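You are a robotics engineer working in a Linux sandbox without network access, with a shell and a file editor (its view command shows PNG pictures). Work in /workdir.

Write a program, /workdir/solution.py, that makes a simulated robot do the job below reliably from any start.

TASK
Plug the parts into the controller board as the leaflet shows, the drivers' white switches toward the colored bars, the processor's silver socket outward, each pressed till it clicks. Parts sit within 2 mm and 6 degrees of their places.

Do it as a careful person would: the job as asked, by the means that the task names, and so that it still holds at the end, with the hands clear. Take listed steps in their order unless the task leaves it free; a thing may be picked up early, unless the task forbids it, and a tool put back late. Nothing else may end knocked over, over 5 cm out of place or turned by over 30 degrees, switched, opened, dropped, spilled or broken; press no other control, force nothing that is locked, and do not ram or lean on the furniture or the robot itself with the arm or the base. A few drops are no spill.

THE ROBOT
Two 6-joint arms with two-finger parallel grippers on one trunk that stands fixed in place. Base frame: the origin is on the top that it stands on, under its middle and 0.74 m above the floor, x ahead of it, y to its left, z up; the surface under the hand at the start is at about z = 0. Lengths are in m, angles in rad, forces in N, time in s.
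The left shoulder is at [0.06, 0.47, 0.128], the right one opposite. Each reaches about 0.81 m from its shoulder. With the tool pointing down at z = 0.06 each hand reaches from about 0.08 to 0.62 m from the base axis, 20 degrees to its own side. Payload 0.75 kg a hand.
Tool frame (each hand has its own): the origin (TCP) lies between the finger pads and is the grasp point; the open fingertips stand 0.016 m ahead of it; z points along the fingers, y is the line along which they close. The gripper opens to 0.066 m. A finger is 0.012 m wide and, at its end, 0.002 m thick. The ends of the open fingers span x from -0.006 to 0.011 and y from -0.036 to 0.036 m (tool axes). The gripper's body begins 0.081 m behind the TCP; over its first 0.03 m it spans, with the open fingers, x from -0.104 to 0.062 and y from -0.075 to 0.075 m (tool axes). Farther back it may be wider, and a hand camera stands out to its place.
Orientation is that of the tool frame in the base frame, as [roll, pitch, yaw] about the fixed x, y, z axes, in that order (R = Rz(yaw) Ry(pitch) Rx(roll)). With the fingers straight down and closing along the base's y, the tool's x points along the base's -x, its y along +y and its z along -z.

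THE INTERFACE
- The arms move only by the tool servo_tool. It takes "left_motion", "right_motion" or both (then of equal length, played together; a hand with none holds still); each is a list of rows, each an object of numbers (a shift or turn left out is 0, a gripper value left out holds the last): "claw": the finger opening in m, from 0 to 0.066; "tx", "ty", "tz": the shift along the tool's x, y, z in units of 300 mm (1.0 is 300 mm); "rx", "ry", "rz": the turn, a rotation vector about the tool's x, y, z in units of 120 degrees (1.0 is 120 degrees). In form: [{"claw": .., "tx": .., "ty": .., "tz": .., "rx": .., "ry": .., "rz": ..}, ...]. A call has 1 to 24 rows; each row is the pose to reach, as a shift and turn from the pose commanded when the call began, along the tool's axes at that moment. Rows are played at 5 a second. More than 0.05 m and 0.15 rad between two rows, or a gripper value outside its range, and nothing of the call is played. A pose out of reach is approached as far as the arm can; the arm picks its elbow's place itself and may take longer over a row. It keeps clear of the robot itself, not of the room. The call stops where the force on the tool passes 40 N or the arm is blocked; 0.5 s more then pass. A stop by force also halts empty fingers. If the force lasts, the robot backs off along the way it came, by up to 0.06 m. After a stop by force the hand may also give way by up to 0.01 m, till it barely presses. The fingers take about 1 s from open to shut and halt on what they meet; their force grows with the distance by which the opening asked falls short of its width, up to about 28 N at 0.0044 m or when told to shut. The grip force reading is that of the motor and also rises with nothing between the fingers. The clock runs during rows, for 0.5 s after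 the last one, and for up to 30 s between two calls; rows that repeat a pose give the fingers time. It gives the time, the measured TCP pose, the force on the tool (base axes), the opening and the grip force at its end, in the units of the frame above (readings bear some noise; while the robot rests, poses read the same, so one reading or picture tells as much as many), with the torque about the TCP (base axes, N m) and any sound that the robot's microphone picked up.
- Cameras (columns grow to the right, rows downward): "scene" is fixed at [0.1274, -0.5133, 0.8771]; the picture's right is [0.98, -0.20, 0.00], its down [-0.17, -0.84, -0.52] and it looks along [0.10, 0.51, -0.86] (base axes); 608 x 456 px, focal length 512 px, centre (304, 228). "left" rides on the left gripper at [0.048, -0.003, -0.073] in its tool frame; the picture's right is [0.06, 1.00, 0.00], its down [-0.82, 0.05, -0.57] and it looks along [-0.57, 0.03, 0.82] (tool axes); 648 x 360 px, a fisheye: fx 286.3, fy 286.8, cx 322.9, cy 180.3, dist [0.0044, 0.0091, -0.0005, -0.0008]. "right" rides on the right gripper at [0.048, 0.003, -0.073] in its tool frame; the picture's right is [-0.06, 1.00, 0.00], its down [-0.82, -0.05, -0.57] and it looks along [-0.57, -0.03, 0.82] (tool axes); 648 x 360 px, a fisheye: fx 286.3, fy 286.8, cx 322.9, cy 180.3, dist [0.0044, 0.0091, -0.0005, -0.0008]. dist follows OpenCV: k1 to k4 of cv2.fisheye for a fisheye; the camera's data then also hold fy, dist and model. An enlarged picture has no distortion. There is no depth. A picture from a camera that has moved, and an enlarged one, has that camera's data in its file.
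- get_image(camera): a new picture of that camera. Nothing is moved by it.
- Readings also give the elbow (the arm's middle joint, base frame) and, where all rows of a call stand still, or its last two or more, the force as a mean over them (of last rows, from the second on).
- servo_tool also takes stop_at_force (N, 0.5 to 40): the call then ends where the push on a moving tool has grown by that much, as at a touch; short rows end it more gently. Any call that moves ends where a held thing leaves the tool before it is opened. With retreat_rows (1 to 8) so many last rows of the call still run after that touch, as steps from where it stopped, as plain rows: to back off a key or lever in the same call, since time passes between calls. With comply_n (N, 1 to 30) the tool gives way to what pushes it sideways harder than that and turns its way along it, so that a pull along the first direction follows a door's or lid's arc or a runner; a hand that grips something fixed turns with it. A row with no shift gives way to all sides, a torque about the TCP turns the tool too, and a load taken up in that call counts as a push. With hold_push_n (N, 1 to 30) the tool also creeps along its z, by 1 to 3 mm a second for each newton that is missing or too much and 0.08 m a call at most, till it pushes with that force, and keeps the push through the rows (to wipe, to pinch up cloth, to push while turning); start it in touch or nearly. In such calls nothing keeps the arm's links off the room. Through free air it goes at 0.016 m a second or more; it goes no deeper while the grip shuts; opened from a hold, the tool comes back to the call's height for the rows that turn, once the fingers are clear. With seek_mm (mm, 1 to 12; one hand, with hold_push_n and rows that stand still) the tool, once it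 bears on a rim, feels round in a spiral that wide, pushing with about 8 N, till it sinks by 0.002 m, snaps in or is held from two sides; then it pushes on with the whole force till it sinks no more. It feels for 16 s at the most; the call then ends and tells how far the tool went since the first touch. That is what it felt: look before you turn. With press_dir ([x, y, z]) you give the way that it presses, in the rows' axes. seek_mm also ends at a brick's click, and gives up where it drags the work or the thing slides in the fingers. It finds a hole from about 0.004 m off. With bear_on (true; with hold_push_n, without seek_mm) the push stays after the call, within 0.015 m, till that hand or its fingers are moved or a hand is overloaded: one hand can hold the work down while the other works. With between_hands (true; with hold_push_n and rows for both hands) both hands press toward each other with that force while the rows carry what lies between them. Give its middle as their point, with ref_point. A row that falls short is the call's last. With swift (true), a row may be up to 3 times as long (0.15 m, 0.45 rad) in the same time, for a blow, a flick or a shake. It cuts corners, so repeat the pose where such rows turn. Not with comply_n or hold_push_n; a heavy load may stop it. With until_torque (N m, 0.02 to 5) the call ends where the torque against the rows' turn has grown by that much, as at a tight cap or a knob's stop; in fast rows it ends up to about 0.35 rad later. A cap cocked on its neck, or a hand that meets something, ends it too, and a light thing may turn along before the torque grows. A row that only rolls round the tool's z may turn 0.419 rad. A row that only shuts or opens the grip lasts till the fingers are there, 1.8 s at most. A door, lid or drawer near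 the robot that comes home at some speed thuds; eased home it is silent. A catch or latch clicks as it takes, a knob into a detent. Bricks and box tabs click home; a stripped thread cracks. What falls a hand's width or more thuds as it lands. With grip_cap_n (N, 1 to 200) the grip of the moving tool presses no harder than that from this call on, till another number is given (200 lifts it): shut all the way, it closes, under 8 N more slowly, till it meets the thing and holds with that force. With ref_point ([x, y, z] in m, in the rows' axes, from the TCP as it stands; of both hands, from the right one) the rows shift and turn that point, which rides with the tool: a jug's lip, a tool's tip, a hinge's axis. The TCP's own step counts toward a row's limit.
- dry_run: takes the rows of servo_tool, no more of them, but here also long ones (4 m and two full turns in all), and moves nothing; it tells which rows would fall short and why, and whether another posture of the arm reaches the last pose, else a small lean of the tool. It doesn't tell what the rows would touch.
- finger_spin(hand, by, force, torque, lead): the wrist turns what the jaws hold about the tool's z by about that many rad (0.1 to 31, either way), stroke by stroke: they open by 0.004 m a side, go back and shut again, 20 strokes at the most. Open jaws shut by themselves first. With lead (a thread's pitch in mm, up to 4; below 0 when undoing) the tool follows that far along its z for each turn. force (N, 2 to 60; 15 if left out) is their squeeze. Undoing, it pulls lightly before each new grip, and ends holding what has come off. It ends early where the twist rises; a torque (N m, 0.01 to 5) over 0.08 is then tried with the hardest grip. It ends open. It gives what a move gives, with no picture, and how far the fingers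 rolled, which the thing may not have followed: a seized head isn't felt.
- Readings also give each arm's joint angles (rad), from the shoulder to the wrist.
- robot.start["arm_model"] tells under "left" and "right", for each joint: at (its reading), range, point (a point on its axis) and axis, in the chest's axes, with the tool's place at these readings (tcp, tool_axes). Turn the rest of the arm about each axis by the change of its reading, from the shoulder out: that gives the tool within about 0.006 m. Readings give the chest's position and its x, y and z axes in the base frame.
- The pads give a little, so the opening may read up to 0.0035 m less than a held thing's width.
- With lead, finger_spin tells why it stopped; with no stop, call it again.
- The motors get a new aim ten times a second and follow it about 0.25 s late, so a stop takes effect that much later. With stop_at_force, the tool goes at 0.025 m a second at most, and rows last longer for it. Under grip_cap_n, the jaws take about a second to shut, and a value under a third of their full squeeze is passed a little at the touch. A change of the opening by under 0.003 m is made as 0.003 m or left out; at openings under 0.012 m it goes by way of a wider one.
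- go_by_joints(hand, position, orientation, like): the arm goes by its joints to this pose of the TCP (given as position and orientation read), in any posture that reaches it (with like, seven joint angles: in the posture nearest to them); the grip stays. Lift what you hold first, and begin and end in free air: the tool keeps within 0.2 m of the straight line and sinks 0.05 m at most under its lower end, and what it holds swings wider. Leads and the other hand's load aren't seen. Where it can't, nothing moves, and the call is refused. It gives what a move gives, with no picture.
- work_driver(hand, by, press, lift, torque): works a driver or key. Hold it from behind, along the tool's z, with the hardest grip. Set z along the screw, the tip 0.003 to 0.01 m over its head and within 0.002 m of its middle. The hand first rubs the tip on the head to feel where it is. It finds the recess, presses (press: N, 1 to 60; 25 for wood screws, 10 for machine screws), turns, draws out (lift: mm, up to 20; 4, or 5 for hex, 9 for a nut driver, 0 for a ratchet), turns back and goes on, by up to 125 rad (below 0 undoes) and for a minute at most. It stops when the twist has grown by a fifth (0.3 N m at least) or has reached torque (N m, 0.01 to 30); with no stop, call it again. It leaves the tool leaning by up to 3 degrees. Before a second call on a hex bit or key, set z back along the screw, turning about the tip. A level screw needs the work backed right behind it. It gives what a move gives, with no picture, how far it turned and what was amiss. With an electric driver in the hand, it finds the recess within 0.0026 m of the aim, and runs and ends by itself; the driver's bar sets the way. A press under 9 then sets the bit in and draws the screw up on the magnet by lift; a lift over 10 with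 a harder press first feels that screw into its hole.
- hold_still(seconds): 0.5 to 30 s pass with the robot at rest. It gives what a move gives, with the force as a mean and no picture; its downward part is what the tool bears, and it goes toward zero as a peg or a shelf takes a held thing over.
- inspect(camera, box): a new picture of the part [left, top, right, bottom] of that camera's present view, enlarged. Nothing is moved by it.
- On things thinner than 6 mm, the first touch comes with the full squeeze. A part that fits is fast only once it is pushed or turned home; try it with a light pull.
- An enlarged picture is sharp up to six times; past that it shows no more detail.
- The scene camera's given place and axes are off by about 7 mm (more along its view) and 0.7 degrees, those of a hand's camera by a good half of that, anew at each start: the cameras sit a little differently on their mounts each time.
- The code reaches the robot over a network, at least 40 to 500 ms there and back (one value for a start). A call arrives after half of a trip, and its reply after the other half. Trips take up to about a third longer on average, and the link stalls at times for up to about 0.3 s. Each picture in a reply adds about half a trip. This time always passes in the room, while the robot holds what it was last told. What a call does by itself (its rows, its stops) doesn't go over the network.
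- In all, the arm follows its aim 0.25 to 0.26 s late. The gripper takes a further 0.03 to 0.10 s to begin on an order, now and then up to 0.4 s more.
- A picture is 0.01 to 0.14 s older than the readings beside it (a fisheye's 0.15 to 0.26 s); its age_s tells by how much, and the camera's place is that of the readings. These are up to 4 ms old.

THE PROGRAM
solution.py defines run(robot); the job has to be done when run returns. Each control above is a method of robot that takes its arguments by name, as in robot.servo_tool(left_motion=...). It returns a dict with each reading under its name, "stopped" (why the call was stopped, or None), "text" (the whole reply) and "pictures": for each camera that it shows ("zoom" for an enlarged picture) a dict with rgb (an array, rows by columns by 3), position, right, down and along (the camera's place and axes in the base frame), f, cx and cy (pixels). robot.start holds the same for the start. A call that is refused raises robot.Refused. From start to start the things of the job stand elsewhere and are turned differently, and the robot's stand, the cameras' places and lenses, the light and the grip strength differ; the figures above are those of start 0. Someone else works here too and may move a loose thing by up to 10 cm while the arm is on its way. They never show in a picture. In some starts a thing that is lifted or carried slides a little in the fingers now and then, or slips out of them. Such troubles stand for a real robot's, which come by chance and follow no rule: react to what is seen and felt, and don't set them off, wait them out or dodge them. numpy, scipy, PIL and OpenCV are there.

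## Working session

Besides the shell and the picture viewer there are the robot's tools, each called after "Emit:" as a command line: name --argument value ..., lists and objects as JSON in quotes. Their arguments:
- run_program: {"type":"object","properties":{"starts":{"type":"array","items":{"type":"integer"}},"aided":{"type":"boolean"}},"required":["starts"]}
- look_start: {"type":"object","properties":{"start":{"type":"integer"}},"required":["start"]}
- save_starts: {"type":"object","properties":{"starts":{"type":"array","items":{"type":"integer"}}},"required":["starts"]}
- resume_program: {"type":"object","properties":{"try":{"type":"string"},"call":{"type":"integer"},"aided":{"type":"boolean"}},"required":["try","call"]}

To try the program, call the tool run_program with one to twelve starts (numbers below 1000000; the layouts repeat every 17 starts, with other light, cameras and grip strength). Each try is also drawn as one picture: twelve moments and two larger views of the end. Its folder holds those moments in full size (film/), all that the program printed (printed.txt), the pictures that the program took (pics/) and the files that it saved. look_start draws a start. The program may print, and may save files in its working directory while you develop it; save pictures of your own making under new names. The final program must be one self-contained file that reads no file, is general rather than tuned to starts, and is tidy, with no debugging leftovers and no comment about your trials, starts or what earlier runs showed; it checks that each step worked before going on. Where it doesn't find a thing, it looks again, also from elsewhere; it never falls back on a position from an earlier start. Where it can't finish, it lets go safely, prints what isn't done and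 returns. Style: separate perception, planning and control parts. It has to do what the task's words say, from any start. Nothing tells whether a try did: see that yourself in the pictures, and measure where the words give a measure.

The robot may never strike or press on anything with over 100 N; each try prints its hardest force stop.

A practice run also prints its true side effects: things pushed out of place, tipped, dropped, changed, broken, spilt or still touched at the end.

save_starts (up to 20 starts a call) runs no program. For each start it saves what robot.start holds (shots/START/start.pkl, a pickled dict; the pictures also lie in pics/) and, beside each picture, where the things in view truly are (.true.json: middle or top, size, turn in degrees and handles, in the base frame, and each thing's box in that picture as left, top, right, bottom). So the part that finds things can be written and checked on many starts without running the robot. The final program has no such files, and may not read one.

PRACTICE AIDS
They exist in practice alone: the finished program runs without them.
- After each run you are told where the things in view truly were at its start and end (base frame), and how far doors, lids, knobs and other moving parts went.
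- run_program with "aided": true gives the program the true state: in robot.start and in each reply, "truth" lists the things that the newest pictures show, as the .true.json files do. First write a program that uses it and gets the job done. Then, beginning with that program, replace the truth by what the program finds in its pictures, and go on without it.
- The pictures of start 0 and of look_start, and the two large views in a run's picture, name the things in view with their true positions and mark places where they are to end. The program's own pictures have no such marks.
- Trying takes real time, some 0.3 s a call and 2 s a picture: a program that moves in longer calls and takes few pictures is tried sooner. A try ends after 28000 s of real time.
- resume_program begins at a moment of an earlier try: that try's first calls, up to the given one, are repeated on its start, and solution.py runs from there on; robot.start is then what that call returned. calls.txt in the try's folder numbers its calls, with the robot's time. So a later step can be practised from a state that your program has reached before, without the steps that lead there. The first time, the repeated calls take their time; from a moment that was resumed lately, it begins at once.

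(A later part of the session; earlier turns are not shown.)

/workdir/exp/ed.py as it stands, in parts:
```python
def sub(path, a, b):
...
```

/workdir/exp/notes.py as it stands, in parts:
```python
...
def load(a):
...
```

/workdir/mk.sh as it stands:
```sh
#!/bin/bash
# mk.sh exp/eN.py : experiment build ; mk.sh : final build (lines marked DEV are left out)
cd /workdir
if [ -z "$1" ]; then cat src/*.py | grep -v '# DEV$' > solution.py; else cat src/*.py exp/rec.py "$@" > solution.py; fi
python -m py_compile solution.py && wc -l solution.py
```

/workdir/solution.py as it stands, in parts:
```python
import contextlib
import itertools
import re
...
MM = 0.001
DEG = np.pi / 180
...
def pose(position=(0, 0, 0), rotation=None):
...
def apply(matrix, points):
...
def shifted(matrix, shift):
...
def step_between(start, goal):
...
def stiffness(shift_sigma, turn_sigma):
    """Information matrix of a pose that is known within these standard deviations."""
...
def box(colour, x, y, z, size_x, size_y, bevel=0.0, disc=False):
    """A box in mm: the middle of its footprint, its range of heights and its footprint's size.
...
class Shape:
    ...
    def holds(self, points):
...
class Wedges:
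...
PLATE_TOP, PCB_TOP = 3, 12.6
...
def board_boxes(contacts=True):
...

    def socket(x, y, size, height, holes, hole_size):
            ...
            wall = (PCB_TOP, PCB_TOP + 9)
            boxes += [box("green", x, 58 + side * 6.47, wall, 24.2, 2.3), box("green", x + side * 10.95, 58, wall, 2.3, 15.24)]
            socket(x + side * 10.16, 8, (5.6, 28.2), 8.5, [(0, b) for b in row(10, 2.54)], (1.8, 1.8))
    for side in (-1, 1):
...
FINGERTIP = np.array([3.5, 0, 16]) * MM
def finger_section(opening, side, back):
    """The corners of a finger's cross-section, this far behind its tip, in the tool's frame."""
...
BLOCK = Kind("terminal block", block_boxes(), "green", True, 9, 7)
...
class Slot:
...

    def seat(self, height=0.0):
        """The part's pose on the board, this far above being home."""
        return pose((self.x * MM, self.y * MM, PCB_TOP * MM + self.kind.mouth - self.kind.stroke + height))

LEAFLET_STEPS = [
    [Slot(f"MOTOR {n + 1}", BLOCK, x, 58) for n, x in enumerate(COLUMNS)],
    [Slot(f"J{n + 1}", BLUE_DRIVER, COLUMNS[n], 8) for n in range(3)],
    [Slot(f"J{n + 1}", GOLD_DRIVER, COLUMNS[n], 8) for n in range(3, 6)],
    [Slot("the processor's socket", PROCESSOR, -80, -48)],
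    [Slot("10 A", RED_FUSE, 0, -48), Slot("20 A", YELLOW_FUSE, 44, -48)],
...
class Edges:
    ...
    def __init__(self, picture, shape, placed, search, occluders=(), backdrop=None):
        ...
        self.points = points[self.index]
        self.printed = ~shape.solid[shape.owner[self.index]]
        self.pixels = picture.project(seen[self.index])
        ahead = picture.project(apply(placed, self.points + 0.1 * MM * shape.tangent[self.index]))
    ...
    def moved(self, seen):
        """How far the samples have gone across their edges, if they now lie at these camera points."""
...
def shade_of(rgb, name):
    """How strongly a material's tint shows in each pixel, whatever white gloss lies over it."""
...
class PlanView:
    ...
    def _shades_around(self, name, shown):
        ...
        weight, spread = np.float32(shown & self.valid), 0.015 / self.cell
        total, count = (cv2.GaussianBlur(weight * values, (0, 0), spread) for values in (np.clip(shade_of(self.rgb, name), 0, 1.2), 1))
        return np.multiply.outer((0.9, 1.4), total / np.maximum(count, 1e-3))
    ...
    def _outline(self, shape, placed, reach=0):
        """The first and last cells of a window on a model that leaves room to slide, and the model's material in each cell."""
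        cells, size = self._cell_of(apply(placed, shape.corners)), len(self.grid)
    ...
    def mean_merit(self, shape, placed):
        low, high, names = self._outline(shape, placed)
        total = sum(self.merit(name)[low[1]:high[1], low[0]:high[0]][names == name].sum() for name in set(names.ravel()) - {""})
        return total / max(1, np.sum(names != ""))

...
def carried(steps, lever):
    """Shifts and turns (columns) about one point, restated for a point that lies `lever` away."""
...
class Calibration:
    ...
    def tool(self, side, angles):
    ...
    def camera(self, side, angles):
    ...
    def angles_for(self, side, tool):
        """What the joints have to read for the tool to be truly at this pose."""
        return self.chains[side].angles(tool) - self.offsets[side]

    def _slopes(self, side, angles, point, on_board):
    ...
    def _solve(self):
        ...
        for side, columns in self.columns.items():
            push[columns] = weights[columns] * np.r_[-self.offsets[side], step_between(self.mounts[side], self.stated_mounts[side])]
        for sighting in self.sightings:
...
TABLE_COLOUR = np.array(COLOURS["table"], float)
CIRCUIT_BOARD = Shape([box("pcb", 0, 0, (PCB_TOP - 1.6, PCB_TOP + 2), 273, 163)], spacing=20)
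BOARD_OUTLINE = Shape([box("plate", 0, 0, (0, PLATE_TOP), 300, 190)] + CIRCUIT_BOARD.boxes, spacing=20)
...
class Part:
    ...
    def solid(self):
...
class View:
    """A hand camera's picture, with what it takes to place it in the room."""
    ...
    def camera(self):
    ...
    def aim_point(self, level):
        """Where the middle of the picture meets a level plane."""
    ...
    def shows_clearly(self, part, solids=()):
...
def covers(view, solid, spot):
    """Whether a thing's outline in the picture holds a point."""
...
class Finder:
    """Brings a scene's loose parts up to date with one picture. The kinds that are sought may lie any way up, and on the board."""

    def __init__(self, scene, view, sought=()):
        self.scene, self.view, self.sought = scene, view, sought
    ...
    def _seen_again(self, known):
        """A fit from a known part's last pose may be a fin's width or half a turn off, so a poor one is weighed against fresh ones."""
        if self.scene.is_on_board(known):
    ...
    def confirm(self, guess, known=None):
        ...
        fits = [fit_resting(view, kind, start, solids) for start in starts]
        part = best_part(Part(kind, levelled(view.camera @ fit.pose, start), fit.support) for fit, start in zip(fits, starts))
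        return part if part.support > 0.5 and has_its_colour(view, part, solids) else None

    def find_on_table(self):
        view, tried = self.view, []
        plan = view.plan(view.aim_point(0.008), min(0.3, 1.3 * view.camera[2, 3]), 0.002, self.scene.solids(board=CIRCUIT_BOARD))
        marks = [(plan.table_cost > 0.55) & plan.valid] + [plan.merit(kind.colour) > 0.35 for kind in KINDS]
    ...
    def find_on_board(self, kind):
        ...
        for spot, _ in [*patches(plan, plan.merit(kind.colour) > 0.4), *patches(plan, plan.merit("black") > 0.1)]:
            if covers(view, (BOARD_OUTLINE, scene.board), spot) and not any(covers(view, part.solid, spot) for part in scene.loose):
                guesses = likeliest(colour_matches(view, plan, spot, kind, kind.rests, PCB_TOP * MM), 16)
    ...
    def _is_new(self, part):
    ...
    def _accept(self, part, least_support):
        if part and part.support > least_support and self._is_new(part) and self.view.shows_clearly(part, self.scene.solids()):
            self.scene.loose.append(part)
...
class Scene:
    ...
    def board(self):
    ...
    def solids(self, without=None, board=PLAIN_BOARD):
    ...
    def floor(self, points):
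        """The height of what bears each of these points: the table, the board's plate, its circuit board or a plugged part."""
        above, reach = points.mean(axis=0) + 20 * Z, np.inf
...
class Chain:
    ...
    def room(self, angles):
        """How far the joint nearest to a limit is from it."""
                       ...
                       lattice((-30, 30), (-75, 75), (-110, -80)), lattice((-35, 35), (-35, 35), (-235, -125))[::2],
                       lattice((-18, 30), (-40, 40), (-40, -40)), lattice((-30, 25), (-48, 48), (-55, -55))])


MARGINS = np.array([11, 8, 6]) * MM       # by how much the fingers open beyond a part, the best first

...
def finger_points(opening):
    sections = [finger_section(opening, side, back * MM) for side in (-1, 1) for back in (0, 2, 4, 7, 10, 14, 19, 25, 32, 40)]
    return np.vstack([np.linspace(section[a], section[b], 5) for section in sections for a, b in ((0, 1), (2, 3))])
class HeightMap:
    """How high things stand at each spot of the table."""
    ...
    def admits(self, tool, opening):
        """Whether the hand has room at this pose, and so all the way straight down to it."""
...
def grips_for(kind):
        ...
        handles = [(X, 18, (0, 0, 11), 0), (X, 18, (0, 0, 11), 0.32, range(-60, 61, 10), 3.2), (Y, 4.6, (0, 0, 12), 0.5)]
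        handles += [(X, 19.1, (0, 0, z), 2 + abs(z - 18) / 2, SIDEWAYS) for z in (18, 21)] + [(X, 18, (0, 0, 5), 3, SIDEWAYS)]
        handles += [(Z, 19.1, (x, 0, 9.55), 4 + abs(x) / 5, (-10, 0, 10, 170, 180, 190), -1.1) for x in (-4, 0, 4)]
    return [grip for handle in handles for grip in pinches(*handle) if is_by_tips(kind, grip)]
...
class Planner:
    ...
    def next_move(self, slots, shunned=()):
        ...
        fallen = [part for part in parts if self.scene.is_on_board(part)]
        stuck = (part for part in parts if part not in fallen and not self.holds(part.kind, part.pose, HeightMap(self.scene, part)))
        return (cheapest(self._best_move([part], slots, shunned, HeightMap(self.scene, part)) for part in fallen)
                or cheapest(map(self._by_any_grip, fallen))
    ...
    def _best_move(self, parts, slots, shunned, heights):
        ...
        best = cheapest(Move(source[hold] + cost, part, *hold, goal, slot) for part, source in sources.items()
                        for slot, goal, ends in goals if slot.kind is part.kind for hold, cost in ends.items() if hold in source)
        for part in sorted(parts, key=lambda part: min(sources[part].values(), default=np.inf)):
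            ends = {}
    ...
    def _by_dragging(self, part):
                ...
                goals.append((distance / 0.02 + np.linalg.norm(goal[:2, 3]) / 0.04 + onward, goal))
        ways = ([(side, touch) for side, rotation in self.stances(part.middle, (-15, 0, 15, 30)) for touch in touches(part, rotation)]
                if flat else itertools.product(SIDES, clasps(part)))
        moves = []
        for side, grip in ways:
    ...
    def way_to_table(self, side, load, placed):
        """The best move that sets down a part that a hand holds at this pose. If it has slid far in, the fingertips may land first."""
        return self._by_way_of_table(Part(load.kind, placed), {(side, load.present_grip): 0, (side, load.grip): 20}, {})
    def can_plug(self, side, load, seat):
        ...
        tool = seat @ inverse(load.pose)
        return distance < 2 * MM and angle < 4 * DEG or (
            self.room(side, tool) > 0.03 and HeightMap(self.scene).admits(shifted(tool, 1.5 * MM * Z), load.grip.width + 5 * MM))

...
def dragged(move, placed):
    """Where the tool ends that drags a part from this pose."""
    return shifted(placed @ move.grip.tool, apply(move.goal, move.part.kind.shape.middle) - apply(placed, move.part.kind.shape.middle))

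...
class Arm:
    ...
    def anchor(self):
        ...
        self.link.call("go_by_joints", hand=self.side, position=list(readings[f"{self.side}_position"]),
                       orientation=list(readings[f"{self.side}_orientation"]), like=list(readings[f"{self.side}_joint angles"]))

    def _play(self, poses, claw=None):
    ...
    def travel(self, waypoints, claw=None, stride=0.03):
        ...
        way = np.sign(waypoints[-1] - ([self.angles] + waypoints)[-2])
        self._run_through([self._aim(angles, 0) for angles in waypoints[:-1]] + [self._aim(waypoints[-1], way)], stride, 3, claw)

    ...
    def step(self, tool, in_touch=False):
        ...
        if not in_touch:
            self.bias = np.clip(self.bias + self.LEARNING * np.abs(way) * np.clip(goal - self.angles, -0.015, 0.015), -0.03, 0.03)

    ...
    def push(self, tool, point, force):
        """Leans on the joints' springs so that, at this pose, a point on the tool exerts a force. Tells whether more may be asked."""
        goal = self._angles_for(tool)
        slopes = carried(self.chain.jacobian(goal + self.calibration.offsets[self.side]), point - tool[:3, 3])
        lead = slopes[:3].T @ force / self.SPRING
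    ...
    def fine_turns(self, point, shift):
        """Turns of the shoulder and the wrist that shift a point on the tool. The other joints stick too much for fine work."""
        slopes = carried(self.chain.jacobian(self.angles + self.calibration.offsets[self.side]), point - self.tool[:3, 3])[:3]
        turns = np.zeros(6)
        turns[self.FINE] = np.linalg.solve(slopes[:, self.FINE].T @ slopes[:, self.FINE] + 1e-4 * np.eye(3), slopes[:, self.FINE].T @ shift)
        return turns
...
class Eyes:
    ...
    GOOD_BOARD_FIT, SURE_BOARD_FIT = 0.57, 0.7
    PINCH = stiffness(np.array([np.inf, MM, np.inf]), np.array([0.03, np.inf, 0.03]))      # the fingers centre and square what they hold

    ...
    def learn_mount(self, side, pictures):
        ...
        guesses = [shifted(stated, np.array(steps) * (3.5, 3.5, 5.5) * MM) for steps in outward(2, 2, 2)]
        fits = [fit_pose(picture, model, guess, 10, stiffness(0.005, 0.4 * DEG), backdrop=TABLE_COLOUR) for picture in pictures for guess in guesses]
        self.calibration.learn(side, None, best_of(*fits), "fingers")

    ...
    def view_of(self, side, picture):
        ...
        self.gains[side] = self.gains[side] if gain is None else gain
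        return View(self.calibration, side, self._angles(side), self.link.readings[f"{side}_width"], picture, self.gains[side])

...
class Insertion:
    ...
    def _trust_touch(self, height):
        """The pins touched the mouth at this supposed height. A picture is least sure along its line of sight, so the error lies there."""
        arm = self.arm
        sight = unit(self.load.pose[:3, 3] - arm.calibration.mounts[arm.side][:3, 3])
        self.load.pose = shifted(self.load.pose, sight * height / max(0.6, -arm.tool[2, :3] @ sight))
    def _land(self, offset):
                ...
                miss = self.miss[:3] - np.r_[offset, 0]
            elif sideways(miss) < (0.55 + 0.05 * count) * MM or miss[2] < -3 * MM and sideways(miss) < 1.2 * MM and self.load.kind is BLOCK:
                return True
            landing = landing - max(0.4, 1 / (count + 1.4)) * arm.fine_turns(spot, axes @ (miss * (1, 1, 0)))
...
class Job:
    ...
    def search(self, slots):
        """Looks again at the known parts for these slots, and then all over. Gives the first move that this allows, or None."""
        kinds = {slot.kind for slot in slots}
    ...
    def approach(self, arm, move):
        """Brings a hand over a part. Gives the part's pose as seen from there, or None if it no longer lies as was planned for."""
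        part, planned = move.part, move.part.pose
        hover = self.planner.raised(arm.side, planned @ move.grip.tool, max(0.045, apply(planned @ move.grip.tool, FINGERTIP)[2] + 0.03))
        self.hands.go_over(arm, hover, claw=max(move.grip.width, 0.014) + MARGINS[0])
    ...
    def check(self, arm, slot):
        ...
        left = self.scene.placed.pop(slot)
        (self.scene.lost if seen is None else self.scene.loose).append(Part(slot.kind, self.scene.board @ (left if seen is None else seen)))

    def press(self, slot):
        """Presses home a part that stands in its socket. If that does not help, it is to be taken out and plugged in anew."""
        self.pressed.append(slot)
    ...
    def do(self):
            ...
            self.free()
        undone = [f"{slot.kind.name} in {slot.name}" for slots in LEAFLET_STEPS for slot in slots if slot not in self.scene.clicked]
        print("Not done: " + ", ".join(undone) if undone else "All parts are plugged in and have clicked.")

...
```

```bash
cd /workdir && cp -r src old/src_032 && cat exp/ed.py && cat > /tmp/x.py <<'E'
from ed import *
sub('a_geom','import contextlib\n','''"""Plugs the parts into the controller board in the leaflet's order, each until it clicks.

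Perception fits box models of the board, the parts and the fingers to the hand cameras' pictures, and works out from them
where the hands truly are. Planning chooses the part, the hand and the grip. Control brings each part over its socket by
sight, lands its pins by touch, pushes until the click is heard, and looks at the result before it goes on.
"""

import contextlib
''')
sub('d_fit','        self.printed = ~shape.solid[shape.owner[self.index]]\n','')
sub('c_models','''    def seat(self, height=0.0):
        """The part's pose on the board, this far above being home."""
        return pose((self.x * MM, self.y * MM, PCB_TOP * MM + self.kind.mouth - self.kind.stroke + height))''',
'''    def seat(self):
        """The part's pose on the board when it is home."""
        return pose((self.x * MM, self.y * MM, PCB_TOP * MM + self.kind.mouth - self.kind.stroke))''')
sub('c_models','''wall, 24.2, 2.3), box("green", x + side''','''wall, 24.2, 2.3),
                      box("green", x + side''')
sub('e_match','''        total, count = (cv2.GaussianBlur(weight * values, (0, 0), spread) for values in (np.clip(shade_of(self.rgb, name), 0, 1.2), 1))''',
'''        shades = np.clip(shade_of(self.rgb, name), 0, 1.2)
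        total, count = (cv2.GaussianBlur(weight * values, (0, 0), spread) for values in (shades, 1))''')
sub('e_match','''"""The first and last cells of a window on a model that leaves room to slide, and the model's material in each cell."""''',
'''"""The first and last cells of a window on a model, with room to slide, and the model's material in each cell."""''')
sub('e_match','''[names == name].sum() for name in set(names.ravel()) - {""})''','''[names == name].sum()
                    for name in set(names.ravel()) - {""})''')
sub('f_calib','''            push[columns] = weights[columns] * np.r_[-self.offsets[side], step_between(self.mounts[side], self.stated_mounts[side])]''',
'''            to_stated = np.r_[-self.offsets[side], step_between(self.mounts[side], self.stated_mounts[side])]
            push[columns] = weights[columns] * to_stated''')
sub('g_scene','''"""Brings a scene's loose parts up to date with one picture. The kinds that are sought may lie any way up, and on the board."""''',
'''"""Brings a scene's loose parts up to date with one picture.

    The kinds that are sought may lie any way up, and on the board."""''')
sub('g_scene','''"""A fit from a known part's last pose may be a fin's width or half a turn off, so a poor one is weighed against fresh ones."""''',
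'''"""A known part as it lies now, or None.

        A fit from its last pose may be a fin's width or half a turn off, so a poor one is weighed against fresh ones."""''')
sub('g_scene','''start), fit.support) for fit, start in zip(fits, starts))''','''start), fit.support)
                         for fit, start in zip(fits, starts))''')
sub('g_scene','''        plan = view.plan(view.aim_point(0.008), min(0.3, 1.3 * view.camera[2, 3]), 0.002, self.scene.solids(board=CIRCUIT_BOARD))''',
'''        half_size = min(0.3, 1.3 * view.camera[2, 3])
        plan = view.plan(view.aim_point(0.008), half_size, 0.002, self.scene.solids(board=CIRCUIT_BOARD))''')
sub('g_scene','''            if covers(view, (BOARD_OUTLINE, scene.board), spot) and not any(covers(view, part.solid, spot) for part in scene.loose):''',
'''            is_new = not any(covers(view, part.solid, spot) for part in scene.loose)
            if is_new and covers(view, (BOARD_OUTLINE, scene.board), spot):''')
sub('g_scene','''        if part and part.support > least_support and self._is_new(part) and self.view.shows_clearly(part, self.scene.solids()):''',
'''        is_sure = part and part.support > least_support
        if is_sure and self._is_new(part) and self.view.shows_clearly(part, self.scene.solids()):''')
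sub('g_scene','''"""The height of what bears each of these points: the table, the board's plate, its circuit board or a plugged part."""''',
'''"""The height of what bears each point: the table, the board's plate, its circuit board or a plugged part."""''')
sub('i_room','''    sections = [finger_section(opening, side, back * MM) for side in (-1, 1) for back in (0, 2, 4, 7, 10, 14, 19, 25, 32, 40)]''',
'''    backs = (0, 2, 4, 7, 10, 14, 19, 25, 32, 40)
    sections = [finger_section(opening, side, back * MM) for side in (-1, 1) for back in backs]''')
sub('i_room',''' for z in (18, 21)] + [(X, 18, (0, 0, 5), 3, SIDEWAYS)]''',''' for z in (18, 21)]
        handles += [(X, 18, (0, 0, 5), 3, SIDEWAYS)]''')
sub('i_room','''(-55, -55))])


MARGINS''','''(-55, -55))])
MARGINS''')
sub('j_plan','''        stuck = (part for part in parts if part not in fallen and not self.holds(''','''        stuck = (part for part in parts
                 if part not in fallen and not self.holds(''')
sub('j_plan','''if slot.kind is part.kind for hold, cost in ends.items() if hold in source)''','''if slot.kind is part.kind
                        for hold, cost in ends.items() if hold in source)''')
sub('j_plan','''        ways = ([(side, touch) for side, rotation in self.stances(part.middle, (-15, 0, 15, 30)) for touch in touches(part, rotation)]
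                if flat else itertools.product(SIDES, clasps(part)))
''','''        if flat:
            stances = self.stances(part.middle, (-15, 0, 15, 30))
            ways = [(side, touch) for side, rotation in stances for touch in touches(part, rotation)]
        else:
            ways = itertools.product(SIDES, clasps(part))
''')
sub('j_plan','''at this pose. If it has slid far in, the fingertips may land first."""''','''at this pose.

        If the part has slid far in, the fingertips may land first."""''')
sub('j_plan','''        return distance < 2 * MM and angle < 4 * DEG or (
            self.room(side, tool) > 0.03 and HeightMap(self.scene).admits(shifted(tool, 1.5 * MM * Z), load.grip.width + 5 * MM))''',
'''        if distance < 2 * MM and angle < 4 * DEG:
            return True
        opening = load.grip.width + 5 * MM
        return self.room(side, tool) > 0.03 and HeightMap(self.scene).admits(shifted(tool, 1.5 * MM * Z), opening)''')
sub('j_plan','''    return shifted(placed @ move.grip.tool, apply(move.goal, move.part.kind.shape.middle) - apply(placed, move.part.kind.shape.middle))''',
'''    middle = move.part.kind.shape.middle
    return shifted(placed @ move.grip.tool, apply(move.goal, middle) - apply(placed, middle))''')
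sub('m_arm','''_orientation"]), like=''','''_orientation"]),
                       like=''')
sub('m_arm','''        self._run_through([self._aim(angles, 0) for angles in waypoints[:-1]] + [self._aim(waypoints[-1], way)], stride, 3, claw)''',
'''        aims = [self._aim(angles, 0) for angles in waypoints[:-1]] + [self._aim(waypoints[-1], way)]
        self._run_through(aims, stride, 3, claw)''')
sub('m_arm','''            self.bias = np.clip(self.bias + self.LEARNING * np.abs(way) * np.clip(goal - self.angles, -0.015, 0.015), -0.03, 0.03)''',
'''            miss = np.clip(goal - self.angles, -0.015, 0.015)
            self.bias = np.clip(self.bias + self.LEARNING * np.abs(way) * miss, -0.03, 0.03)''')
sub('m_arm','''exerts a force. Tells whether more may be asked."""''','''exerts a force.

        Tells whether more may be asked."""''')
sub('m_arm','''"""Turns of the shoulder and the wrist that shift a point on the tool. The other joints stick too much for fine work."""
        slopes = carried(self.chain.jacobian(self.angles + self.calibration.offsets[self.side]), point - self.tool[:3, 3])[:3]
        turns = np.zeros(6)
        turns[self.FINE] = np.linalg.solve(slopes[:, self.FINE].T @ slopes[:, self.FINE] + 1e-4 * np.eye(3), slopes[:, self.FINE].T @ shift)''',
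'''"""Turns of the shoulder and the wrist that shift a point on the tool. The other joints stick too much for that."""
        jacobian = self.chain.jacobian(self.angles + self.calibration.offsets[self.side])
        slopes = carried(jacobian, point - self.tool[:3, 3])[:3, self.FINE]
        turns = np.zeros(6)
        turns[self.FINE] = np.linalg.solve(slopes.T @ slopes + 1e-4 * np.eye(3), slopes.T @ shift)''')
sub('n_eyes','''    PINCH = stiffness(np.array([np.inf, MM, np.inf]), np.array([0.03, np.inf, 0.03]))      # the fingers centre and square what they hold''',
'''    # The fingers centre and square what they hold.
    PINCH = stiffness(np.array([np.inf, MM, np.inf]), np.array([0.03, np.inf, 0.03]))''')
sub('n_eyes','''backdrop=TABLE_COLOUR) for picture in pictures for guess''','''backdrop=TABLE_COLOUR)
                for picture in pictures for guess''')
sub('n_eyes','''        return View(self.calibration, side, self._angles(side), self.link.readings[f"{side}_width"], picture, self.gains[side])''',
'''        opening = self.link.readings[f"{side}_width"]
        return View(self.calibration, side, self._angles(side), opening, picture, self.gains[side])''')
sub('p_plug','''supposed height. A picture is least sure''','''supposed height.

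        A picture is least sure''')
sub('p_plug','''            elif sideways(miss) < (0.55 + 0.05 * count) * MM or miss[2] < -3 * MM and sideways(miss) < 1.2 * MM and self.load.kind is BLOCK:
                return True''','''            elif sideways(miss) < (0.55 + 0.05 * count) * MM:
                return True
            elif self.load.kind is BLOCK and miss[2] < -3 * MM and sideways(miss) < 1.2 * MM:
                return True''')
sub('q_job','''"""Looks again at the known parts for these slots, and then all over. Gives the first move that this allows, or None."""''',
'''"""Looks again at the known parts for these slots, then all over. Gives the first move that this allows, or None."""''')
sub('q_job','''"""Brings a hand over a part. Gives the part's pose as seen from there, or None if it no longer lies as was planned for."""''',
'''"""Brings a hand over a part. Gives the part's pose as seen from there, or None if it has moved."""''')
sub('q_job','''        hover = self.planner.raised(arm.side, planned @ move.grip.tool, max(0.045, apply(planned @ move.grip.tool, FINGERTIP)[2] + 0.03))''',
'''        tool = planned @ move.grip.tool
        hover = self.planner.raised(arm.side, tool, max(0.045, apply(tool, FINGERTIP)[2] + 0.03))''')
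sub('q_job','''        (self.scene.lost if seen is None else self.scene.loose).append(Part(slot.kind, self.scene.board @ (left if seen is None else seen)))''',
'''        if seen is None:
            self.scene.lost.append(Part(slot.kind, self.scene.board @ left))
        else:
            self.scene.loose.append(Part(slot.kind, self.scene.board @ seen))''')
sub('q_job','''"""Presses home a part that stands in its socket. If that does not help, it is to be taken out and plugged in anew."""''',
'''"""Presses home a part that stands in its socket. If that does not help, it is to be plugged in anew."""''')
sub('q_job','''for slots in LEAFLET_STEPS for slot in slots if slot not in self.scene.clicked]''','''for slots in LEAFLET_STEPS for slot in slots
                  if slot not in self.scene.clicked]''')
E
cd exp && PYTHONPATH=.:$PYTHONPATH python /tmp/x.py && cd .. && ./mk.sh && python /tmp/unused.py && grep -n -i -E "note\(|TAG|DEV|truth|open\(|pickle|start [0-9]|trial" solution.py | head -20
```

```text
def sub(path, a, b):
    path='/workdir/src/'+path.removesuffix('.py')+'.py'
    s=open(path).read(); assert s.count(a)==1, (path,a,s.count(a)); open(path,'w').write(s.replace(a,b))
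def between(path, a, b, new):
    """replace from the start of a up to (not including) b; b None = end of file"""
    path='/workdir/src/'+path.removesuffix('.py')+'.py'
    s=open(path).read(); assert s.count(a)==1,(path,a,s.count(a)); i=s.index(a); k=s.index(b,i+1) if b else len(s)
    open(path,'w').write(s[:i]+new+s[k:])
2487 solution.py
unused ['__init__', 'run']
unused local cast {'prints'}
unused local outline_points {'eye'}
undefined set()
max len 125 over 120 34 over 130 0 over 140 0
101:    """Information matrix of a pose that is known within these standard deviations."""
771:        """The squared distance, in standard deviations, of a sighting of the board from what was expected."""
1880:    def open(self, opening):
2315:        arm.open(0.0)
2320:        arm.open(opening)
2401:        arm.open(0.05)
2423:        arm.open(opening)
2442:                arm.open(min(arm.width + 0.008, 0.066))
```

```bash
cd /workdir && sed -i 's/arm\.open(/arm.set_opening(/; s/def open(self, opening)/def set_opening(self, opening)/' src/*.py && grep -n "\.open(" exp/*.py | grep -v Image | head; ./mk.sh && python /tmp/unused.py && grep -n "set_opening" solution.py && python -c "import solution" && cp solution.py old/final_a.py
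```

```text
exp/lab.py:39:    arm.relax(); arm.open(move.grip.opening)
2487 solution.py
unused ['__init__', 'run']
unused local cast {'prints'}
unused local outline_points {'eye'}
undefined set()
max len 125 over 120 34 over 130 0 over 140 0
1880:    def set_opening(self, opening):
2315:        arm.set_opening(0.0)
2320:        arm.set_opening(opening)
2401:        arm.set_opening(0.05)
2423:        arm.set_opening(opening)
2442:                arm.set_opening(min(arm.width + 0.008, 0.066))
```

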